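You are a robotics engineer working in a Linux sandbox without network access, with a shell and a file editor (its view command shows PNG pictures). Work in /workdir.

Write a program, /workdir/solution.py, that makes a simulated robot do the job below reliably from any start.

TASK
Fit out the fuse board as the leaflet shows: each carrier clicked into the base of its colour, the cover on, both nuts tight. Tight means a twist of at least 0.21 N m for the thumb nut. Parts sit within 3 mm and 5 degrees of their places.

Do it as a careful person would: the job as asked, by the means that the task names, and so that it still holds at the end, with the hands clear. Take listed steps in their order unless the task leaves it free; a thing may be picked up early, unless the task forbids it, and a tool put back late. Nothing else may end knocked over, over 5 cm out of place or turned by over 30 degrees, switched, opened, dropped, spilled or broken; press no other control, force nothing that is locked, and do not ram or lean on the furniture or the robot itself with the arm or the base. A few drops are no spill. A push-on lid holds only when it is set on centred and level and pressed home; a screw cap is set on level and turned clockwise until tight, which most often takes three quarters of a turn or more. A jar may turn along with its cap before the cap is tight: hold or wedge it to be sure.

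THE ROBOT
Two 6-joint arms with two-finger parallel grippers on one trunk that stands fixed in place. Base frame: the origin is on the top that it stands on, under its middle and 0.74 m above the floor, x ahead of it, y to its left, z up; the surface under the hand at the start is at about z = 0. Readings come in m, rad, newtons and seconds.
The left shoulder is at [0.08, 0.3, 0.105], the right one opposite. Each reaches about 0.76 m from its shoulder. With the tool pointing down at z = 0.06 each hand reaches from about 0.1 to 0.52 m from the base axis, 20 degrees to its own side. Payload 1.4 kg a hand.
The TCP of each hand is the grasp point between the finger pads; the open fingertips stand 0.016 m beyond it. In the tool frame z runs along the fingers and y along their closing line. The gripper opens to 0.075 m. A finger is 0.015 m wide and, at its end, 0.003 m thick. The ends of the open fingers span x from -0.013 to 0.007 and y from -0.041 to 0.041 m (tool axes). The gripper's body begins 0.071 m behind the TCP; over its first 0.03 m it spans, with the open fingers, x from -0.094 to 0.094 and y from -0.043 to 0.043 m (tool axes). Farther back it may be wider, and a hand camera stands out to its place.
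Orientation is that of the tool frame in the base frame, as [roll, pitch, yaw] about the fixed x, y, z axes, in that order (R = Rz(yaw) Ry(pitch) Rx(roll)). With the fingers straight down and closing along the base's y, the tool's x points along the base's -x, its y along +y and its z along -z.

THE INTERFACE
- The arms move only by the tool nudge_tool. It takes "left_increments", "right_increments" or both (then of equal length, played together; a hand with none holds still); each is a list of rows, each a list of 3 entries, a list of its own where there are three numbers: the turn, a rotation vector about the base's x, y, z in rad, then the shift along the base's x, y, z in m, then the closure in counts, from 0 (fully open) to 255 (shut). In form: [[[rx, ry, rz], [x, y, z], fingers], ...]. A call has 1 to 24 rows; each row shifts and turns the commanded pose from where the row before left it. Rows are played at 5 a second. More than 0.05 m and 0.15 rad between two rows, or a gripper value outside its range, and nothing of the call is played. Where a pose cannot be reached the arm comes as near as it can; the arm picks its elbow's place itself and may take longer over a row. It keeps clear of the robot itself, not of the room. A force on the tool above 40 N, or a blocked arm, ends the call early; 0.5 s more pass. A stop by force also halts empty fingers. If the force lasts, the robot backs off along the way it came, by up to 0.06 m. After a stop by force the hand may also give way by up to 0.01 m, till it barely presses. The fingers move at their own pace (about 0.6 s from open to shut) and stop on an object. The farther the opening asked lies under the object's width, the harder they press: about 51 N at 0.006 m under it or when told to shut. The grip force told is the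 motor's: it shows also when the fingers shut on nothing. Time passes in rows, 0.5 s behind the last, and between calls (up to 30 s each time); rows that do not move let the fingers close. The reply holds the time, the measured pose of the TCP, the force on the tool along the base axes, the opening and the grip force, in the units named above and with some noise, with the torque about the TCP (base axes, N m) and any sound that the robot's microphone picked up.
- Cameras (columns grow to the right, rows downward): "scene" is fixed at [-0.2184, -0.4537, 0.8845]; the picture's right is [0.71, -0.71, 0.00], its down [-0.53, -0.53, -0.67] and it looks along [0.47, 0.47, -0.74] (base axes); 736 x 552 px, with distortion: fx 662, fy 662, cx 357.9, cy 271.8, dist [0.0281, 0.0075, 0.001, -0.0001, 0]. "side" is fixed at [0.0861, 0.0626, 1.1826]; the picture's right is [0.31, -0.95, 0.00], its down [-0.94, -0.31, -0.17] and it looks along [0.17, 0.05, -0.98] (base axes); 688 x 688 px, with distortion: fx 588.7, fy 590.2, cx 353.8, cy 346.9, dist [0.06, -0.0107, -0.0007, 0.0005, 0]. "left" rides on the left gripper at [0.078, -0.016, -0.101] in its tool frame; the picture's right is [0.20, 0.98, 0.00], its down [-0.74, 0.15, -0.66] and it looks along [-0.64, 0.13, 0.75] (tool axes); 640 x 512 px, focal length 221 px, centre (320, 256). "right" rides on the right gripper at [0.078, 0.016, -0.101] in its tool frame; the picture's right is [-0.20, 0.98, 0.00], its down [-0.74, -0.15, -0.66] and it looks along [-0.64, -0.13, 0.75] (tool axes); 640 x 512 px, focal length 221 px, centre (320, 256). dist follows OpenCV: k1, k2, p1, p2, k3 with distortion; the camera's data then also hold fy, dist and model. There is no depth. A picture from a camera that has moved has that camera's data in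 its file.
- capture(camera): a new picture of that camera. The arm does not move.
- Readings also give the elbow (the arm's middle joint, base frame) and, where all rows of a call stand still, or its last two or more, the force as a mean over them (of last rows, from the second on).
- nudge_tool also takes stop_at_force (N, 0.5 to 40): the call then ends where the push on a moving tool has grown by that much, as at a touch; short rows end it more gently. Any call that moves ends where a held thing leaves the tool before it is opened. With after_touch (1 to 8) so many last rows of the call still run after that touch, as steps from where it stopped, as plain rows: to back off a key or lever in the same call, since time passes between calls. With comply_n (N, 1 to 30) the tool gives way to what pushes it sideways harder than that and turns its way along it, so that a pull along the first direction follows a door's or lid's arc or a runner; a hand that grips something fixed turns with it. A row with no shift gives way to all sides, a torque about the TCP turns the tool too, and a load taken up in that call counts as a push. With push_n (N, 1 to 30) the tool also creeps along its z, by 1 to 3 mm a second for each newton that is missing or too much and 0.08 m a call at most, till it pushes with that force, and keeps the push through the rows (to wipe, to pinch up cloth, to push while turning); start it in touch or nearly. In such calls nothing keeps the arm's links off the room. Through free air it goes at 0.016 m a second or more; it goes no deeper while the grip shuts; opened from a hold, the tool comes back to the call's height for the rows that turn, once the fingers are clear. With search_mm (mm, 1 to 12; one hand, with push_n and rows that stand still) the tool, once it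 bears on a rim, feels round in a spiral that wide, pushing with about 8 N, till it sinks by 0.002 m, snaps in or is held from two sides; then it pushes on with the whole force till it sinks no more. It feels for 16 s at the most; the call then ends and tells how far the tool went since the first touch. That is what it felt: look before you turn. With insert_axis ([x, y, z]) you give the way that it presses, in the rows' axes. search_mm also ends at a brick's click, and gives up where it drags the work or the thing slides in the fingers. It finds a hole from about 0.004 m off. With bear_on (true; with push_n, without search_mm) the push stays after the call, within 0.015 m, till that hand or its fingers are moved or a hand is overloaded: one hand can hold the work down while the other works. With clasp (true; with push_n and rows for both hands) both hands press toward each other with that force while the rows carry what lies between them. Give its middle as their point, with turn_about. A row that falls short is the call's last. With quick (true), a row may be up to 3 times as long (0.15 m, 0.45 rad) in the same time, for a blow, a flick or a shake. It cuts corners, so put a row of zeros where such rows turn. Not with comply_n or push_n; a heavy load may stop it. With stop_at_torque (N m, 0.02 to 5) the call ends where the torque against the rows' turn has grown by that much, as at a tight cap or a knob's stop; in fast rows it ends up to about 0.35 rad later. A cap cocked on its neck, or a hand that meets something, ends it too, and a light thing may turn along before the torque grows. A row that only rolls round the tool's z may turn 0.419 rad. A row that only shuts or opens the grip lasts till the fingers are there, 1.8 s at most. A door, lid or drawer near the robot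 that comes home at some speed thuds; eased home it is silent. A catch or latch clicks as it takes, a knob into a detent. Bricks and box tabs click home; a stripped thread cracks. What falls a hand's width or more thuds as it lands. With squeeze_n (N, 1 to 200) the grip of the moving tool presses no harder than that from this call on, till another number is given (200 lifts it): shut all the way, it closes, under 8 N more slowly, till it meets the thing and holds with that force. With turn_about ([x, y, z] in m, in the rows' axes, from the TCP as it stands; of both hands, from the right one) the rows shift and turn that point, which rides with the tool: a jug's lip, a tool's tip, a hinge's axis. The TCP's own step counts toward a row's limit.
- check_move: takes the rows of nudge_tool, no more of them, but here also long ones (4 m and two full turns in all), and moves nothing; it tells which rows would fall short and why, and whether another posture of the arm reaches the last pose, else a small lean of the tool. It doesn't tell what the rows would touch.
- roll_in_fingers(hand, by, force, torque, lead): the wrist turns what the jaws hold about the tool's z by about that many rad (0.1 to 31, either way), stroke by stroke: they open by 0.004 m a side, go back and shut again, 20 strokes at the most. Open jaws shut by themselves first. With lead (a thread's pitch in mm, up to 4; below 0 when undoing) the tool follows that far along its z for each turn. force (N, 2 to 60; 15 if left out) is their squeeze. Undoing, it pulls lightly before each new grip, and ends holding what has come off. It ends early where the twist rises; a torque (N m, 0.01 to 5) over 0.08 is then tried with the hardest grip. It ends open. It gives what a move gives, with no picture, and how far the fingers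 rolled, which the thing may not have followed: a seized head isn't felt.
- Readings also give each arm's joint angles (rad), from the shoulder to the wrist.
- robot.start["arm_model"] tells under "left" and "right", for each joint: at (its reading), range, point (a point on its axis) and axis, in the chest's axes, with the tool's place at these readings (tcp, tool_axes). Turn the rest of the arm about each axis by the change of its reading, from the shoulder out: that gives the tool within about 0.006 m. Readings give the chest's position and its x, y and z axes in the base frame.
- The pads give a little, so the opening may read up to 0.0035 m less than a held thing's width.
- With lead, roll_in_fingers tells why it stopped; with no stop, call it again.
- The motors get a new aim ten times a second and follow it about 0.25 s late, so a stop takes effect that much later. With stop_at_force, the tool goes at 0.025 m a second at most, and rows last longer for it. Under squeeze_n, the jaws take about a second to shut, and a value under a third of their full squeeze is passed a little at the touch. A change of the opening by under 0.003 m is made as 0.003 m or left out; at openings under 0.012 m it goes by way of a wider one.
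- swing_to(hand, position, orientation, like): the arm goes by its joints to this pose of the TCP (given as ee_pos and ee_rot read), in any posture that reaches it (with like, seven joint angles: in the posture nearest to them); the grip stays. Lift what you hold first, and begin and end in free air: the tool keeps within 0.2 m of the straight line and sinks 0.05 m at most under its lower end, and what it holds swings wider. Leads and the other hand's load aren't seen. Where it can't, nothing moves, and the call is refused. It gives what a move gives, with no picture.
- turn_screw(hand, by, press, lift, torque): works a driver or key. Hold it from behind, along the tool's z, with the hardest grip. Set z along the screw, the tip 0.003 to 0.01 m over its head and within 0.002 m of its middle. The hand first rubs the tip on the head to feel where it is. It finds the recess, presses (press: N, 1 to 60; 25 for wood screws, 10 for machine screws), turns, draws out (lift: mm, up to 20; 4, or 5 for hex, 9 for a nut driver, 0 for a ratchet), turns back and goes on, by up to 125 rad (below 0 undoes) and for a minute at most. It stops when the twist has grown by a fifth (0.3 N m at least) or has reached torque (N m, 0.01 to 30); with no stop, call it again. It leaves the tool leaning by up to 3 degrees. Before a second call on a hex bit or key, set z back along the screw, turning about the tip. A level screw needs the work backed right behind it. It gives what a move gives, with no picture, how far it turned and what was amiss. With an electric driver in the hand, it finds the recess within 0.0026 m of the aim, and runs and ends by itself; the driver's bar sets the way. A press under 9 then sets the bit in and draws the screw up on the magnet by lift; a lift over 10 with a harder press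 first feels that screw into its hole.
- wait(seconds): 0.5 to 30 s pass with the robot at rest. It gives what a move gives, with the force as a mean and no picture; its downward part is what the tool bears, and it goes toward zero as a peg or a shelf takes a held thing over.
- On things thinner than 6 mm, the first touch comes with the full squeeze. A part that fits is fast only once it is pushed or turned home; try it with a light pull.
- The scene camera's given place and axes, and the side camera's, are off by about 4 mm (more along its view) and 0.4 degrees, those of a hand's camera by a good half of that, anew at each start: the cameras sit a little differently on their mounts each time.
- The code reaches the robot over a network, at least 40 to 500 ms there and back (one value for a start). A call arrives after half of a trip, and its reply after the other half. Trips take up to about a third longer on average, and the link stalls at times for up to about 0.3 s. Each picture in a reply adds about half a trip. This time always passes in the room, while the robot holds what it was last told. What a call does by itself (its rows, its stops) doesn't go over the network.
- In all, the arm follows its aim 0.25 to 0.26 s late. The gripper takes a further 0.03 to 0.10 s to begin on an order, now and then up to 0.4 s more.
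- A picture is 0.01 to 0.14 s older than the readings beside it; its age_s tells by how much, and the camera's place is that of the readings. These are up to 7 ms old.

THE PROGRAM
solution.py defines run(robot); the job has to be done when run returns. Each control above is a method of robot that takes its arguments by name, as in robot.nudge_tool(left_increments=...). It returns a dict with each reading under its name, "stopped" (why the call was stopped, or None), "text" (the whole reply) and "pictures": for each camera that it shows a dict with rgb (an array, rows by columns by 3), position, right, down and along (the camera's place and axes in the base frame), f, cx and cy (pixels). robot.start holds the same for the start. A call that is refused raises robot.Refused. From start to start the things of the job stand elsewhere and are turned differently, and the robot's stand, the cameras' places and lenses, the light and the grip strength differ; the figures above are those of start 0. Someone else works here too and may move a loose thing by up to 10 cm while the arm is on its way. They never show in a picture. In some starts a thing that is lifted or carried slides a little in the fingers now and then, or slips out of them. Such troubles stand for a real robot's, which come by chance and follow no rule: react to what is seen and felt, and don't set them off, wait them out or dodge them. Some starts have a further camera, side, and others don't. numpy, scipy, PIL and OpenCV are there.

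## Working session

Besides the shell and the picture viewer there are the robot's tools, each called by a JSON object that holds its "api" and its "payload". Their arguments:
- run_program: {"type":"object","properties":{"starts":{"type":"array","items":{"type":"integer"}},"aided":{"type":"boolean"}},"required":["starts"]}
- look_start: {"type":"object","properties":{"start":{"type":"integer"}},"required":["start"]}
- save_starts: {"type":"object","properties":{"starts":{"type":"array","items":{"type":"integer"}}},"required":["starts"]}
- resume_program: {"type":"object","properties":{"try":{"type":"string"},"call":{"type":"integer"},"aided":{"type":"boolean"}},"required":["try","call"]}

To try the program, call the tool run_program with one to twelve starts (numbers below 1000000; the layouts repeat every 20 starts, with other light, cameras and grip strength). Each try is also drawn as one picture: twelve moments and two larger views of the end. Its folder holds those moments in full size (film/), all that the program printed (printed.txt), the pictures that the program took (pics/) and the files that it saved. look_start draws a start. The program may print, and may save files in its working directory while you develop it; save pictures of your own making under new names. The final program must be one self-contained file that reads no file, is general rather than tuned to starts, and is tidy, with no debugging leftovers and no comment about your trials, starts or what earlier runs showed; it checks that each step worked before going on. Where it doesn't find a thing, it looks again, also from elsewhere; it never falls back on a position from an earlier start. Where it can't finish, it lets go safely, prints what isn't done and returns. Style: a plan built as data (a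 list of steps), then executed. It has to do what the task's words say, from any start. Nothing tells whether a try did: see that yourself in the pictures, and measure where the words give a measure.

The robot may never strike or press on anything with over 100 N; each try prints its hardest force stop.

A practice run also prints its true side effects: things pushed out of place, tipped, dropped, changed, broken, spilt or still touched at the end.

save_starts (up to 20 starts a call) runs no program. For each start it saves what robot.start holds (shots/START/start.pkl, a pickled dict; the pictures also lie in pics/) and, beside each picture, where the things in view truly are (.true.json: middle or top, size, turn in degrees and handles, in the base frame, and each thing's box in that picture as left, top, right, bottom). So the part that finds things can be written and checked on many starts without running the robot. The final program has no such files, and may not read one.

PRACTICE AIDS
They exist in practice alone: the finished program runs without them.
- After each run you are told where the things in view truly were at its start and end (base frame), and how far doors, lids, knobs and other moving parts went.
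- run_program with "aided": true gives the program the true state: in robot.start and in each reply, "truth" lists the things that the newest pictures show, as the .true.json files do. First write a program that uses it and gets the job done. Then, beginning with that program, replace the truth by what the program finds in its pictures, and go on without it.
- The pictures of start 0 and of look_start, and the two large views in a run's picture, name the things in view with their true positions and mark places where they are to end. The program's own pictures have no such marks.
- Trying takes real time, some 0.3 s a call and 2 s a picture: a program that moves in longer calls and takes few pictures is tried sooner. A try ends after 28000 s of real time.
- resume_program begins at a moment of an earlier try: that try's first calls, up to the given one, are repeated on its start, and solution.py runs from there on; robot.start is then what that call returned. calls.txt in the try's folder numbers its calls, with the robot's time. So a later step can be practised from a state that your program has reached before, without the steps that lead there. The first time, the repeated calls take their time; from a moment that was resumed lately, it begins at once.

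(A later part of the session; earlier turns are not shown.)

```bash
cd /workdir/dev && ls && wc -l src/*.py && cat src/a_geometry.py src/b_robot.py
```

```text
a.txt
b.txt
build.sh
c.png
c1.png
c2.png
cal1.pkl
cal1.py
cal2.pkl
cal2.py
cal3.pkl
cal3.py
cal4.py
cal5.py
cal6.py
cal7.py
cal8.py
calposes.pkl
crop.py
data.py
devhead.py
e1.py
e2.py
e3.py
ef.py
fake.py
fing.py
fr.py
geo.py
ho.py
hyp.pkl
kin.py
kin0.py
lib.py
m1.png
m2.png
mont.py
o.png
o0.png
o1.png
o2.png
p1.py
p2.py
p3.py
pd.sh
phead.py
s1.py
sfm.py
src
src_ctx2
sv.py
sv_100.pkl
sv_102.pkl
sv_103.pkl
sv_105.pkl
sv_106.pkl
sv_107.pkl
sv_108.pkl
sv_110.pkl
sv_113.pkl
sv_115.pkl
t_b.py
t_big.py
t_cal.py
t_cal2.py
t_col.py
t_col2.py
t_col3.py
t_d.py
t_fr.py
t_fr2.py
t_geo.py
t_geo2.py
t_geo3.py
t_kin.py
t_v.py
t_w.py
truth.py
xhead.py
  158 src/a_geometry.py
  137 src/b_robot.py
  215 src/c_shapes.py
  219 src/d_vision.py
   80 src/e_calibration.py
  136 src/f_arm.py
  146 src/g_finding.py
  144 src/h_world.py
  103 src/i_looking.py
 1338 total
"""Fit out the fuse board: six bases, six carriers, the cover and two thumb nuts.

Poses are 4 x 4 matrices in the robot's base frame, in metres and radians. Most helpers take
whole arrays of poses or joint angles as well.
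"""
import functools
import itertools
from dataclasses import dataclass, field, replace

import cv2
import numpy as np
from scipy.sparse.csgraph import dijkstra
from scipy.spatial.transform import Rotation

MM = 1e-3
DEG = np.pi / 180
norm = np.linalg.norm


# ---------------------------------------------------------------------------- poses

def shift(x=0.0, y=0.0, z=0.0):
    pose = np.zeros(np.broadcast(x, y, z).shape + (4, 4)) + np.eye(4)
    pose[..., 0, 3], pose[..., 1, 3], pose[..., 2, 3] = x, y, z
    return pose


def turn(axis, angle):
    i, j = {'x': (1, 2), 'y': (2, 0), 'z': (0, 1)}[axis]
    pose = np.zeros(np.shape(angle) + (4, 4)) + np.eye(4)
    pose[..., i, i] = pose[..., j, j] = np.cos(angle)
    pose[..., j, i], pose[..., i, j] = np.sin(angle), -np.sin(angle)
    return pose


def twist(v):
    """The pose for a shift v[:3] and a rotation vector v[3:]."""
    v = np.asarray(v, float)
    pose = np.zeros(v.shape[:-1] + (4, 4))
    pose[..., :3, :3] = Rotation.from_rotvec(v[..., 3:]).as_matrix()
    pose[..., :3, 3] = v[..., :3]
    pose[..., 3, 3] = 1
    return pose


def untwist(pose):
    return np.concatenate([pose[..., :3, 3], Rotation.from_matrix(pose[..., :3, :3]).as_rotvec()], -1)


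def inv(pose):
    return np.linalg.inv(pose)


def put(pose, points):
    """Points of a thing's own frame, in the frame that its pose is given in."""
    points = np.asarray(points, float)
    turned = points @ np.swapaxes(pose[..., :3, :3], -1, -2)
    return turned + (pose[..., None, :3, 3] if points.ndim > 1 else pose[..., :3, 3])


def line(a, b, count):
    """So many poses on the straight way from a to b; the last one is b."""
    return a @ twist(np.arange(1, count + 1)[:, None] / count * untwist(inv(a) @ b))


def gap(a, b):
    """How far two poses lie apart: the distance and the angle."""
    v = untwist(inv(a) @ b)
    return norm(v[..., :3], axis=-1), norm(v[..., 3:], axis=-1)


def ramp(value, off, on):
    """0 at off, 1 at on, and level beyond them."""
    return np.clip((value - off) / (on - off), 0, 1)


def heading(pose):
    return np.arctan2(pose[1, 0], pose[0, 0])


def spread(xyz_mm, turns_deg):
    """How unsure a pose is along and about its own axes, as columns of one standard deviation."""
    sd = np.r_[np.broadcast_to(xyz_mm, 3) * MM, np.broadcast_to(turns_deg, 3) * DEG]
    return np.diag(sd)


def respread(columns, pose):
    """The same doubt, told for a frame that stands at this pose in the first one."""
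    turns = columns[3:].T
    shifts = columns[:3].T + np.cross(turns, pose[:3, 3])
    return np.vstack([(shifts @ pose[:3, :3]).T, (turns @ pose[:3, :3]).T])


DOWN = turn('y', np.pi)


def tool_down(yaw=0.0, pitch=0.0):
    """Fingers down; with a pitch above zero they point outward and the camera sinks."""
    return turn('z', yaw) @ turn('y', -pitch) @ DOWN


# ---------------------------------------------------------------------------- solids
# A solid is six planes (outward normal, offset); a set of solids is an array of them.

NO_SOLIDS = np.zeros((0, 6, 4))


def box(xs, ys, zs):
    planes = np.zeros((1, 6, 4))
    for axis, (low, high) in enumerate((xs, ys, zs)):
        planes[0, 2 * axis, [axis, 3]] = -1, low
        planes[0, 2 * axis + 1, [axis, 3]] = 1, -high
    return planes


def centred(*sizes):
    return [(-size / 2, size / 2) for size in sizes]


def join(*solids):
    return np.concatenate([NO_SOLIDS, *solids])


def moved(pose, solids):
    return solids @ inv(pose)


def grown(solids, by):
    return solids - np.array([0, 0, 0, by])


def distances(points, solids):
    """The distance of each point from the nearest solid, a little short near corners."""
    if not len(solids):
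        return np.full(points.shape[:-1], np.inf)
    planes = np.swapaxes(solids, 0, 1).reshape(-1, 4)
    beyond = points @ planes[:, :3].T + planes[:, 3]
    return beyond.reshape(points.shape[:-1] + (6, -1)).max(-2).min(-1)


def hidden(eye, points, solids):
    """Which of the points a solid hides from the eye."""
    outside = solids[..., :3] @ eye + solids[..., 3]
    rate = np.einsum('spk,nk->nsp', solids[..., :3], points - eye) + 1e-12
    crossing = -outside / rate
    enters = np.where(rate < 0, crossing, 0).max(2, initial=0)
    leaves = np.where(rate > 0, crossing, 1).min(2, initial=1)
    return (enters < leaves).any(1)


def skin(xs, ys, zs, step):
    """Points on the faces of a box, at most a step apart."""
    ticks = [np.linspace(low, high, int(np.ceil((high - low) / step)) + 1) for low, high in (xs, ys, zs)]
    grid = np.stack(np.meshgrid(*ticks, indexing='ij'), -1)
    outer = np.ones(grid.shape[:3], bool)
    outer[1:-1, 1:-1, 1:-1] = False
    return grid[outer]


# ---------------------------------------------------------------------------- the robot's build

SIDES = {'left': 1, 'right': -1}
SHOULDER = np.array([0.06, 0.3, 0.105])
LINKS = [((0, 0, 0), 'z'), ((0.02, 0, 0), 'y'), ((0, 0, 0.264), 'y'), ((-0.06, 0, 0.245), 'y'),
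         ((0, 0, 0.074), 'x'), ((0, 0, 0), 'z')]
WRIST_TO_TCP = np.array([0.044, 0, 0.1663])
LOWEST = np.array([-2.58, -1.535, 0.30, -1.535, -1.535, -2.059])
HIGHEST = np.array([2.58, 2.059, 3.054, 1.535, 1.535, 2.059])
MASSES = [(1, 1.4, (0, 0, 0.132)), (2, 0.95, (-0.055, 0, 0.12)), (3, 0.45, (-0.03, 0, 0.055)),
          (4, 0.35, (0, 0, 0)), (5, 0.8, (0.005, 0, 0.075))]
FULL_OPENING = 0.0752

# Cuts through a finger, from its tip back: z, the x of its back edge, its thickness.
FINGER_CUTS = [(0.016, -0.007, 0.003), (0.0, -0.016, 0.005), (-0.025, -0.040, 0.014),
               (-0.050, -0.075, 0.024), (-0.071, -0.094, 0.026)]
FINGER_FRONT = 0.007
UPPER_ARM = box((-0.036, 0.036), (-0.042, 0.042), (-0.036, 0.30))
PALM = (-0.094, 0.012), (-0.043, 0.043), (-0.10, -0.071)


def link_poses(side, q):
    """The six links and, last, the tool."""
    pose, poses = shift(*SHOULDER * (1, side, 1)), []
    for (step, axis), angle in zip(LINKS, np.moveaxis(q, -1, 0)):
        pose = pose @ shift(*step) @ turn(axis, angle)
        poses.append(pose)
    return poses + [pose @ shift(*WRIST_TO_TCP)]


def tool_pose(side, q):
    return link_poses(side, q)[-1]


def joints_for(side, pose):
    """The joint angles for a tool pose; NaN where it is too far."""
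    wrist = pose[..., :3, 3] - pose[..., :3, :3] @ WRIST_TO_TCP - SHOULDER * (1, side, 1)
    swing = np.arctan2(wrist[..., 1], wrist[..., 0])
    cos, sin = np.cos(swing)[..., None], np.sin(swing)[..., None]
    out = cos * pose[..., 0, :3] + sin * pose[..., 1, :3]
    across = cos * pose[..., 1, :3] - sin * pose[..., 0, :3]
    dip = np.arctan2(out[..., 2], pose[..., 2, 2]) % (2 * np.pi)
    hub = LINKS[4][0][2]
    ahead = np.hypot(wrist[..., 0], wrist[..., 1]) - LINKS[1][0][0] - hub * np.sin(dip)
    up = wrist[..., 2] - hub * np.cos(dip)
    upper, fore = norm(LINKS[2][0]), norm(LINKS[3][0])
    with np.errstate(invalid='ignore'):
        bend = np.arccos((ahead ** 2 + up ** 2 - upper ** 2 - fore ** 2) / (2 * upper * fore))
    lift = np.arctan2(ahead, up) - np.arctan2(fore * np.sin(bend), upper + fore * np.cos(bend))
    elbow = bend + np.arctan2(-LINKS[3][0][0], LINKS[3][0][2])
    return np.stack([swing, lift, elbow, dip - lift - elbow, np.arcsin(np.clip(-across[..., 2], -1, 1)),
                     np.arctan2(across[..., 0], across[..., 1])], -1)


def posture(side, swing, reach, height, pitch):
    """Joint angles that hold the tool in the arm's own plane; a swing above zero is toward the other arm."""
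    foot = shift(SHOULDER[0], side * SHOULDER[1]) @ turn('z', -side * swing)
    return joints_for(side, foot @ shift(reach, 0, height) @ tool_down(0, pitch))


def slack(q):
    """How far the joints are from their nearest limit; below zero for a pose out of reach."""
    return np.nan_to_num(np.minimum(q - LOWEST, HIGHEST - q).min(-1), nan=-9)


def weight_torques(side, q):
    links, torques = link_poses(side, q), np.zeros(q.shape)
    for link, mass, centre in MASSES:
        centre = put(links[link], centre)
        for joint in range(link + 1):
            axis = links[joint][..., :3, 'xyz'.index(LINKS[joint][1])]
            lever = centre - links[joint][..., :3, 3]
            torques[..., joint] += 9.81 * mass * (axis[..., 1] * lever[..., 0] - axis[..., 0] * lever[..., 1])
    return torques


def hand_solids(opening):
    """The fingers and the palm, in the tool frame."""
    solids = [box(*PALM)]
    for (z0, back0, thick0), (z1, back1, thick1) in zip(FINGER_CUTS, FINGER_CUTS[1:]):
        planes = box((0, FINGER_FRONT), (opening / 2, 0), (z1, z0))
        back, outer = (back1 - back0) / (z1 - z0), (thick1 - thick0) / (z1 - z0)
        planes[0, 0] = -1, 0, back, back0 - back * z0
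        planes[0, 3] = 0, 1, -outer, outer * z0 - thick0 - opening / 2
        planes /= norm(planes[..., :3], axis=-1, keepdims=True)
        solids += [planes, planes * (1, -1, 1, 1)]
    return join(*solids)


@functools.cache
def hand_balls(side, opening_mm):
    """The hand as balls (x, y, z, radius) in the tool frame: fingers, palm, camera and wrist."""
    cuts, points = np.array(FINGER_CUTS)[::-1], []
    for z in (0.016, 0.011, 0.005, -0.002, -0.01, -0.02, -0.03, -0.042, -0.055, -0.07):
        back, thick = (np.interp(z, cuts[:, 0], cuts[:, k]) for k in (1, 2))
        for x in np.linspace(back, FINGER_FRONT, 2 + int((FINGER_FRONT - back) / 0.012)):
            points += [(x, sign * (opening_mm * MM / 2 + y), z, 0) for sign in (-1, 1) for y in (0, thick)]
    points += [(x, y, -0.088, 0.02) for x in np.linspace(-0.081, -0.001, 5) for y in np.linspace(-0.03, 0.03, 4)]
    points += [(x, -0.016 * side, -0.128 + 0.2 * x, 0.011) for x in (0.0, 0.02, 0.04, 0.06)]
    points += [(0.081, -0.016 * side, -0.106, 0.021)]
    points += [(-WRIST_TO_TCP[0], 0, z, 0.04) for z in (-0.115, -0.145, -0.175)]
    return np.array(points)


def put_balls(pose, balls):
    centres = put(pose, balls[:, :3])
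    return np.concatenate([centres, np.broadcast_to(balls[:, 3:], centres.shape[:-1] + (1,))], -1)


def arm_balls(side, q):
    """The arm from the shoulder to the wrist as balls in the base frame."""
    links = link_poses(side, q)
    balls = {1: [(0, 0, z, 0.045) for z in np.linspace(0.06, 0.264, 5)],
             2: [(-0.06, 0, z, 0.042) for z in np.linspace(0, 0.245, 6)],
             3: [(-0.03, 0, 0.06, 0.055)]}
    return np.concatenate([put_balls(links[k], np.array(balls[k])) for k in balls], -2)


def arm_solids(side, q, opening):
    """The whole arm but for its foot, in the base frame."""
    links = link_poses(side, q)
    camera = box((-0.01, 0.10), np.add((-0.02, 0.02), -0.016 * side), (-0.14, -0.088))
    wrist = box((-0.084, -0.004), (-0.04, 0.04), (-0.21, -0.10))
    return join(moved(links[1], UPPER_ARM),
                moved(links[2], box((-0.10, -0.02), (-0.042, 0.042), (-0.04, 0.28))),
                moved(links[3], box((-0.08, 0.03), (-0.04, 0.04), (-0.03, 0.11))),
                moved(links[6], join(hand_solids(opening), camera, wrist)))


def foot_solids(side):
    return moved(shift(SHOULDER[0], side * SHOULDER[1]),
                 join(box((-0.04, 0.04), (-0.10, 0.10), (0, 0.012)), box((-0.045, 0.05), (-0.048, 0.048), (0, 0.15))))


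MAST = join(box(*centred(0.11, 0.11), (0, 0.07)),
            moved(shift(z=0.05) @ turn('y', -17 * DEG), box(*centred(0.06, 0.06), (0, 1.2))))
```

```bash
cd /workdir/dev && cat src/c_shapes.py src/d_vision.py
```

```text
# ---------------------------------------------------------------------------- shapes of the things

@dataclass
class Shape:
    """What a thing looks like.

    An edge is its two ends and the normals of the two faces that meet there. A spot is a point
    and a weight: above zero where the thing has its colour, below zero where it has not.
    """
    edges: np.ndarray
    solids: np.ndarray = field(default_factory=lambda: NO_SOLIDS)
    colour: str = None
    spots: np.ndarray = None

    def __add__(self, other):
        return replace(self, edges=np.concatenate([self.edges, other.edges]), solids=join(self.solids, other.solids))

    def coloured(self):
        return self.spots[self.spots[:, 3] > 0, :3]

    def middle(self):
        """The middle of its colour; for one in patches, of the nearest patch."""
        mean = self.coloured.mean(0)
        far = norm(self.coloured - mean, axis=1)
        return mean if far.min() < 0.012 else self.coloured[far.argmin()]

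    def painted(self, colour, inside, outside=np.zeros((0, 3))):
        spots = np.r_[np.c_[inside, np.ones(len(inside))], np.c_[outside, -np.ones(len(outside))]]
        return replace(self, colour=colour, spots=spots)

    def at(self, pose):
        edges = self.edges @ pose[:3, :3].T
        edges[:, :2] += pose[:3, 3]
        return Shape(edges, moved(pose, self.solids))


NO_SHAPE = Shape(np.zeros((0, 4, 3)))


def corners(xs, ys):
    return np.array([(xs[1], ys[0]), (xs[1], ys[1]), (xs[0], ys[1]), (xs[0], ys[0])])


def circle(radius, sides=16):
    angles = np.arange(sides) * 2 * np.pi / sides
    return radius * np.c_[np.cos(angles), np.sin(angles)]


def marking(outline, z):
    """An outline drawn on a face that looks up."""
    up = (0, 0, 1)
    return Shape(np.array([((*a, z), (*b, z), up, up) for a, b in zip(outline, np.roll(outline, -1, 0))]))


def prism(outline, zs):
    """An upright prism over an anticlockwise outline."""
    ends = np.roll(outline, -1, 0)
    walls = [np.array([b[1] - a[1], a[0] - b[0], 0]) / norm(b - a) for a, b in zip(outline, ends)]
    edges = []
    for k, (a, b) in enumerate(zip(outline, ends)):
        edges += [((*a, zs[0]), (*b, zs[0]), walls[k], (0, 0, -1)),
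                  ((*a, zs[1]), (*b, zs[1]), walls[k], (0, 0, 1)),
                  ((*a, zs[0]), (*a, zs[1]), walls[k], walls[k - 1])]
    bounds = np.array([outline.min(0), outline.max(0)]).T * (0.75 if len(outline) > 8 else 1)
    return Shape(np.array(edges), box(*bounds, zs))


def block(xs, ys, zs):
    return prism(corners(xs, ys), zs)


# Bases and carriers: x runs along them, z points up once they are fitted, the origin is in the body's middle.
BASE_SIZE = np.array([0.0516, 0.0217, 0.0239])
CARRIER_SIZE = np.array([0.048, 0.022, 0.0237])
BLADE_SIZE = np.array([0.0025, 0.0098, 0.013])
BLADE_XS = (-0.014, 0.014)


def slots():
    return sum((marking(corners(*centred(0.003, 0.010)) + (x, 0), BASE_SIZE[2] / 2) for x in BLADE_XS), NO_SHAPE)


def blades():
    top = -CARRIER_SIZE[2] / 2
    return sum((block(*centred(*BLADE_SIZE[:2]), (top - BLADE_SIZE[2], top)).at(shift(x)) for x in BLADE_XS), NO_SHAPE)


def lettering(xs, z):
    """Strokes across a label."""
    return Shape(np.array([((x, -0.004, z), (x, 0.004, z), (0, 0, 1), (0, 0, 1)) for x in xs]))


def body_shape(colour, size=np.array([0.0498, 0.0226, 0.0226])):
    """A plain block; by default, what a base and a carrier have in common."""
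    return block(*centred(*size)).painted(colour, skin(*centred(*size - 0.006), 0.009))


def base_shape(colour):
    return body_shape(colour, BASE_SIZE) + slots()


def carrier_shape(colour):
    (length, y, z), bevel = CARRIER_SIZE / 2, 0.003
    profile = np.array([(y, -z), (y, z - bevel), (y - bevel, z), (bevel - y, z), (-y, z - bevel), (-y, -z)])
    edges = prism(profile, (-length, length)).at(turn('z', 90 * DEG) @ turn('x', 90 * DEG)).edges
    return replace(body_shape(colour, CARRIER_SIZE - (0, 0.002, 0.002)), edges=edges) + blades()


NUT_RADIUS = 0.015
NUT_HEIGHT = 0.016


def nut_shape(colour):
    top = NUT_HEIGHT / 2
    shape = prism(circle(NUT_RADIUS), (-top, top)) + marking(circle(0.004, 10), top)
    ring, others = np.r_[circle(0.008, 8), circle(0.012, 12)], np.r_[circle(0.0005, 3), circle(0.021, 15)]
    return shape.painted(colour, np.c_[ring, np.full(20, top)], np.c_[others, np.full(18, top)])


# The cover and the holder: the origin is under the middle, x runs along the cover.
HOOD = (-0.1497, 0.1497), (-0.0366, 0.0366), (0, 0.046)
HANDLE = (-0.0295, 0.0295), (-0.0077, 0.0077), (0.046, 0.0636)
HOLE_X = 0.132


def cover_shape(colour):
    shape = block(*HANDLE) + marking(corners(*HOOD[:2]), HOOD[2][1])
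    rim = block(*HOOD[:2], (0, 0.002))
    shape += Shape(rim.edges[1::3], box(*HOOD))
    for x in (-HOLE_X, HOLE_X):
        shape += marking(circle(0.0043, 8) + (x, 0), HOOD[2][1])
    top = HANDLE[2][1], HANDLE[2][1]
    around = skin(*np.add(HANDLE[:2], (-0.016, 0.016)), (0.055, 0.055), 0.008)
    beside = distances(around, box(*HANDLE)) > 0.012
    return shape.painted(colour, skin(*np.add(HANDLE[:2], (0.003, -0.003)), top, 0.005), around[beside])


def holder_shape(colour):
    shape, top = block(*centred(0.14, 0.1495), (0, 0.02)), 0.02
    holes = list(itertools.product((-0.046, 0, 0.046), (-0.041, 0.041)))
    for hole in holes:
        shape += marking(corners(*centred(0.0122, 0.035)) + hole, top)
    inside = [(x, y + along, top) for x, y in holes for along in (-0.012, 0, 0.012)]
    outside = [(x + across, y, top) for x, y in holes for across in (-0.016, 0.016)] + [(x, 0, top) for x, _ in holes]
    return shape.painted(colour, np.array(inside), np.array(outside))


# The board: its origin is on the table, under the middle of the row of pockets.
COLOURS = ('red', 'white', 'yellow', 'green', 'black', 'blue')
POCKET_PITCH = 0.039
POCKET_SIZE = (0.0523, 0.0231)
POCKET_DEPTH = 0.010
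PANEL_TOP = 0.041
PANEL = (-0.1022, 0.048), (-0.1597, 0.1597), (0.0115, PANEL_TOP)
PLATE = (-0.1221, 0.0667), (-0.1795, 0.1795), (0, 0.0115)
LEGEND = (-0.0796, -0.0431), (-0.1251, 0.1251)
BAR = (-0.095, -0.0835), (-0.0595, 0.0595), (PANEL_TOP, 0.0483)
STUDS = shift(0.0007, 0.132), shift(0.0007, -0.132)
POST_TOP = 0.085
STUD_TOP = 0.106


def pocket_y(colour):
    return (2.5 - COLOURS.index(colour)) * POCKET_PITCH


def board_shape():
    shape = marking(corners(*LEGEND), PANEL_TOP + 0.001) + block(*PANEL) + block(*PLATE)
    shape.solids = join(shape.solids, box(*BAR))
    for colour in COLOURS:
        shape += marking(corners(*centred(*POCKET_SIZE)) + (0, pocket_y(colour)), PANEL_TOP)
    for stud in STUDS:
        shape += (prism(circle(0.007), (PANEL_TOP, POST_TOP)) + prism(circle(0.0028), (POST_TOP, STUD_TOP))).at(stud)
    level = PANEL_TOP, PANEL_TOP
    around = skin(np.add(LEGEND[0], (-0.016, 0.008)), np.add(LEGEND[1], (-0.02, 0.02)), level, 0.008)
    beside = distances(around, box(*LEGEND, (0, 1))) > 0.003
    return shape.painted('white', skin(*np.add(LEGEND, (0.003, -0.003)), level, 0.008), around[beside])



BOARD = board_shape()


def bench_solids():
    """What is kept clear of, in the board's frame: the leaflet, the cartons beside it and the bench's bounds."""
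    leaflet = moved(shift(0.088) @ turn('y', 28 * DEG), box((0, 0.3), (-0.192, 0.238), (-0.01, 0.315)))
    cartons = box((0.05, 0.3), (0.27, 0.62), (0, 0.092)), box((0.04, 0.3), (-0.63, -0.278), (0, 0.092))
    bounds = box((0.3, 1), (-1, 1), (0, 1)), box((-1, 1), (-1, -0.67), (0, 1)), box((-1, 1), (0.85, 1.5), (0, 1))
    return join(leaflet, *cartons, *bounds)


@dataclass(eq=False)
class Kind:
    """A kind of thing: its shape, the boxes that hold it, and the marks that tell it and its top from others."""
    name: str
    shape: callable
    boxes: list
    marks: Shape = None

    def __post_init__(self):
        self.shape = functools.cache(self.shape)
        self.solids = join(*[box(*bounds) for bounds in self.boxes])
        self.points = np.concatenate([skin(*bounds, max(0.012, bounds[0][1] / 8)) for bounds in self.boxes])


BASE = Kind('base', base_shape, [centred(*BASE_SIZE)], slots() + slots() + lettering((-0.002, 0.002), BASE_SIZE[2] / 2))
CARRIER = Kind('carrier', carrier_shape, [centred(*CARRIER_SIZE), ((-0.0153, 0.0153), (-0.005, 0.005), (-0.0255, 0))],
               blades() + lettering(np.linspace(-0.014, 0.014, 6), CARRIER_SIZE[2] / 2))
BODY = Kind('base or carrier', body_shape, [centred(0.0498, 0.0226, 0.0226)])
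NUT = Kind('nut', nut_shape, [centred(1.8 * NUT_RADIUS, 1.8 * NUT_RADIUS, NUT_HEIGHT)])
COVER = Kind('cover', cover_shape, [HOOD, HANDLE])
HOLDER = Kind('holder', holder_shape, [centred(0.14, 0.15) + [(0, 0.02)]])

# ---------------------------------------------------------------------------- pictures

def camera_pose(picture):
    pose = shift(*picture['position'])
    u, _, vt = np.linalg.svd(np.array([picture['right'], picture['down'], picture['along']]).T)
    pose[:3, :3] = u @ vt
    return pose


def sample(image, pixels):
    """The image's values at these pixels (an array of any shape), zero outside it."""
    flat = pixels.reshape(-1, 2).astype(np.float32)
    padded = np.resize(flat, (len(flat) // 1024 + 1, 1024, 2))
    values = cv2.remap(image, padded, None, cv2.INTER_LINEAR)
    return values.reshape((-1,) + image.shape[2:])[:len(flat)].reshape(pixels.shape[:-1] + image.shape[2:])


class View:
    """A picture, the pose of its camera, and what stands in the camera's way (in the camera's frame)."""

    def __init__(self, picture, pose, own_solids=NO_SOLIDS):
        self.picture, self.pose, self.own_solids = picture, pose, own_solids
        self.focal = np.array([picture['f'], picture.get('fy', picture['f'])], float)
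        self.centre = np.array([picture['cx'], picture['cy']]) - 0.5
        self.size = np.array(np.shape(picture['rgb'])[1::-1])

    def rgb(self):
        rgb = np.asarray(self.picture['rgb'], np.float32)
        if self.picture.get('dist') is None:
            return rgb
        matrix = np.diag([*self.focal, 1.0])
        matrix[:2, 2] = self.centre
        return cv2.undistort(rgb, matrix, np.array(self.picture['dist'], float))

    def project(self, points):
        """Pixels for points of the camera's frame."""
        return points[..., :2] / np.maximum(points[..., 2:], 1e-4) * self.focal + self.centre

    def pixels(self, points):
        return self.project(put(inv(self.pose), points))

    def rays(self, pixels):
        plane = (pixels - self.centre) / self.focal
        return np.concatenate([plane, np.ones_like(plane[..., :1])], -1) @ self.pose[:3, :3].T

    def on_level(self, pixels, z):
        rays, eye = self.rays(pixels), self.pose[:3, 3]
        return eye + rays * (z - eye[2]) / np.minimum(rays[..., 2:], -1e-6)

    def shows(self, points, solids=NO_SOLIDS):
        """Which of these points lie in the picture with nothing in front of them."""
        local = put(inv(self.pose), points)
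        pixels = self.project(local)
        shown = (local[:, 2] > 0.02) & (pixels > 4).all(1) & (pixels < self.size - 5).all(1)
        shown[shown] = ~hidden(np.zeros(3), local[shown], join(self.own_solids, moved(inv(self.pose), solids)))
        return shown

    def edge_map(self):
        """How clearly an edge runs through each pixel, and which way: gx gx, gx gy, gy gy."""
        smooth = cv2.GaussianBlur(np.log(self.rgb + 25), (0, 0), 1.2)
        gx, gy = cv2.Sobel(smooth, -1, 1, 0) / 8, cv2.Sobel(smooth, -1, 0, 1) / 8
        tensor = np.stack([(gx * gx).sum(2), (gx * gy).sum(2), (gy * gy).sum(2)], -1)
        return tensor / (tensor[..., :1] + tensor[..., 2:] + 0.003)

    def colour_maps(self):
        """For each colour, how surely each pixel has it; the table's wood is the reference for the lighting."""
        rgb = cv2.GaussianBlur(self.rgb, (0, 0), 0.7) / 255
        hsv = cv2.cvtColor(rgb, cv2.COLOR_RGB2HSV)
        hue, saturation, value = (hsv[..., 0] + 60) % 360 - 60, hsv[..., 1], hsv[..., 2]
        wood = (abs(hue - 30) < 12) & (abs(saturation - 0.53) < 0.22) & (value > 0.3)
        wood_hue, wood_saturation, _ = np.median(np.r_[hsv[wood][::4], [(30, 0.53, 0)] * 500], axis=0)
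        golden = hue - wood_hue + 35 * (saturation - wood_saturation)
        chroma = saturation * value
        coloured = ramp(chroma, 0.04, 0.08)
        least = rgb.min(2)
        usual = [cv2.resize(cv2.medianBlur(np.uint8(255 * image[::4, ::4]), 25), tuple(self.size)) / np.float32(255)
                 for image in (least, value)]
        return {
            'cream': ramp(least - usual[0], 0.08, 0.22) * ramp(saturation, 0.5, 0.4),
            'dark': ramp(value / (usual[1] + 0.01), 0.7, 0.45),
            'red': ramp(hue + 22 - 28 * saturation, 9, 4) * ramp(hue, -35, -25) * ramp(chroma, 0.13, 0.2),
            'yellow': ramp(golden, 8, 13) * ramp(hue, 75, 66) * ramp(saturation, 0.2, 0.3) * coloured,
            'brass': ramp(golden, 4, 9) * ramp(hue, 75, 66) * ramp(saturation, 0.2, 0.3) * coloured,
            'green': ramp(hue, 62, 75) * ramp(hue, 185, 170) * ramp(saturation, 0.15, 0.25) * ramp(chroma, 0.03, 0.06),
            'blue': ramp(hue, 190, 200) * ramp(hue, 265, 250) * ramp(saturation, 0.3, 0.42) * coloured,
            'white': ramp(saturation, wood_saturation * 0.62, wood_saturation * 0.42) * ramp(value, 0.3, 0.45),
            'black': ramp(value, 0.42, 0.32) * ramp(rgb[..., 0] - rgb[..., 2], 0.08, 0.04) * ramp(chroma, 0.13, 0.08),
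        }

    def nearest_edges(self, pixels, normals, reach):
        """For each pixel, how far along its normal the best edge lies, and how strong that is."""
        steps = np.arange(-reach - 1.5, reach + 1.6, 0.5)
        line = pixels[:, None] + normals[:, None] * steps[:, None]
        sideways = (normals[:, ::-1] * (1, -1))[:, None]
        profile = sum(sample(self.rgb, line + k * sideways) for k in (-1, 0, 1)) / 3
        strength, sharpness = (norm(values[:, 4:] - values[:, :-4], axis=2) + norm(values[:, 3:-1] - values[:, 1:-3], axis=2)
                               for values in (profile, profile ** 2))
        strength /= profile.mean((1, 2))[:, None] + 50
        steps, rows = steps[3:-3], np.arange(len(pixels))
        peaks = strength[:, 1:-1] * (strength[:, 1:-1] >= np.maximum(strength[:, :-2], strength[:, 2:]))
        best = ((np.minimum(peaks, 1) + 0.05 * peaks) * np.exp(-0.8 * (steps / reach) ** 2)).argmax(1)
        # Bright sides bleed into dark ones; in squared values, which go as the light, they do not.
        exact = (sharpness[:, 1:-1] * (abs(steps - steps[best, None]) < 0.6)).argmax(1)
        before, middle, after = (sharpness[rows, exact + k] for k in range(3))
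        curve = np.minimum(before - 2 * middle + after, -1e-6)
        return steps[exact] + np.clip(0.25 * (before - after) / curve, -0.4, 0.4), peaks[rows, best]


@dataclass
class Trace:
    """Points along the edges of a shape that a view shows."""
    points: np.ndarray
    pixels: np.ndarray
    normals: np.ndarray
    edge: np.ndarray
    slopes: np.ndarray


def trace(view, shape, pose, solids, step=3.0):
    """Slopes tell how many pixels each point moves across its edge for a twist of the shape."""
    local = inv(view.pose) @ pose
    start, end, face, other = np.swapaxes(shape.edges, 0, 1)
    toward = inv(local)[:3, 3] - (start + end) / 2
    distance = norm(toward, axis=1)
    facing, facing_too = ((toward * normal).sum(1) > 0.03 * distance for normal in (face, other))
    bend = (face * other).sum(1)
    visible = np.where((bend > 0.8) & (bend < 0.999), facing != facing_too, facing | facing_too)
    length = norm(np.cross(end - start, toward), axis=1) / distance ** 2 * view.focal[0]
    counts = np.where(visible, np.clip(length / step, length > 1.5, 100), 0).astype(int)
    edge = np.repeat(np.arange(len(counts)), counts)
    share = (np.arange(len(edge)) - np.repeat(counts.cumsum() - counts, counts) + 1) / (counts[edge] + 1)
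    points = start[edge] + (end - start)[edge] * share[:, None]
    shown = view.shows(put(pose, points), join(solids, moved(pose, grown(shape.solids, -0.7 * MM))))
    points, edge = points[shown], edge[shown]
    seen = put(local, points)
    pixels = view.project(seen)
    along = view.project(put(local, points + (end - start)[edge] * 1e-3)) - pixels
    normals = along[:, ::-1] * (-1, 1) / (norm(along, axis=1, keepdims=True) + 1e-12)
    across = normals * view.focal / seen[:, 2:]
    push = np.c_[across, -(across * seen[:, :2]).sum(1) / seen[:, 2]] @ local[:3, :3]
    return Trace(points, pixels, normals, edge, np.c_[push, np.cross(points, push)])


@dataclass
class Fit:
    """A pose found in a picture; weight and pull are the normal equations of its edges, for a twist of it."""
    pose: np.ndarray
    support: float = 0.0
    count: int = 0
    colour: float = 0.0
    weight: np.ndarray = None
    pull: np.ndarray = None


def shown_spots(view, shape, pose, solids):
    """The shape's spots that the view shows, weighted so that the right colour on all of them scores 1."""
    if shape.colour is None:
        return np.zeros((0, 3)), np.zeros(0)
    spots = shape.spots[view.shows(put(pose, shape.spots[:, :3]), solids)]
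    return spots[:, :3], spots[:, 3] / np.where(spots[:, 3] > 0, (spots[:, 3] > 0).sum(), (spots[:, 3] < 0).sum())


def rough_fit(view, shape, pose, doubt, solids):
    """The twist, in standard deviations, that lays the shape best on the picture: a narrowing random search."""
    edges = trace(view, shape, pose, solids, step=5.0)
    spots, weights = shown_spots(view, shape, pose, solids)
    middle, scatter = np.zeros(doubt.shape[1]), np.eye(doubt.shape[1])
    if len(edges.points) < 8:
        return middle
    nx, ny = edges.normals.T
    match = np.c_[nx * nx - 0.35, 2 * nx * ny, ny * ny - 0.35] / len(nx)
    random, best = np.random.default_rng(0), middle
    for _ in range(10):
        unsure = np.median(norm(edges.slopes @ doubt @ scatter, axis=1))
        if unsure < 0.7:
            break
        blur = np.clip(0.4 * unsure, 0.5, 5)
        tries = middle + 1.2 * random.normal(size=(int(np.clip(250 * unsure, 400, 1500)), len(middle))) @ scatter.T
        tries[0] = best
        poses = inv(view.pose) @ pose @ twist(tries @ doubt.T)
        on_edges = sample(cv2.GaussianBlur(view.edge_map, (0, 0), blur), view.project(put(poses, edges.points)))
        rating = 2 * np.einsum('tpk,pk->t', on_edges, match) - 0.002 * (tries ** 2).sum(1)
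        if len(spots):
            colour = cv2.GaussianBlur(view.colour_maps[shape.colour], (0, 0), blur)
            rating += sample(colour, view.project(put(poses, spots))) @ weights
        leaders = tries[np.argsort(-rating)[:len(tries) // 25]]
        best, middle = leaders[0], leaders.mean(0)
        scatter = np.linalg.cholesky(0.85 * np.atleast_2d(np.cov(leaders.T)) + 0.1 * scatter @ scatter.T)
    return best


def fit(view, shape, pose, doubt, solids=NO_SOLIDS, search=True):
    """Lay a shape's edges on those of a picture, starting from a pose that is only this unsure."""
    amount = rough_fit(view, shape, pose, doubt, solids) if search else np.zeros(doubt.shape[1])
    for reach in (3.5, 2.5, 2.0, 1.5):
        found = pose @ twist(doubt @ amount)
        edges = trace(view, shape, found, solids)
        if len(edges.points) < 8:
            return Fit(pose)
        offsets, strength = view.nearest_edges(edges.pixels, edges.normals, reach)
        trust = np.clip(strength / 0.3, 0, 1) ** 2 / 0.3 ** 2 / np.maximum(1, np.bincount(edges.edge)[edges.edge] / 5)
        slopes, step = edges.slopes @ doubt, np.zeros(len(amount))
        for _ in range(4):
            weights = trust / (1 + ((offsets - slopes @ step) / (0.35 * reach)) ** 2) ** 1.5
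            step = np.linalg.solve((slopes.T * weights) @ slopes + np.eye(len(step)),
                                   (slopes.T * weights) @ offsets - amount)
        amount = amount + step
    left = offsets - slopes @ step
    support = np.mean(np.clip(strength / 0.25, 0, 1) * np.exp(-(left / 1.0) ** 2))
    weighted = edges.slopes.T * weights
    found = pose @ twist(doubt @ amount)
    spots, shares = shown_spots(view, shape, found, solids)
    colour = sample(view.colour_maps[shape.colour], view.pixels(put(found, spots))) @ shares if len(spots) else 0.0
    return Fit(found, support, len(left), colour, weighted @ edges.slopes, weighted @ left)
```

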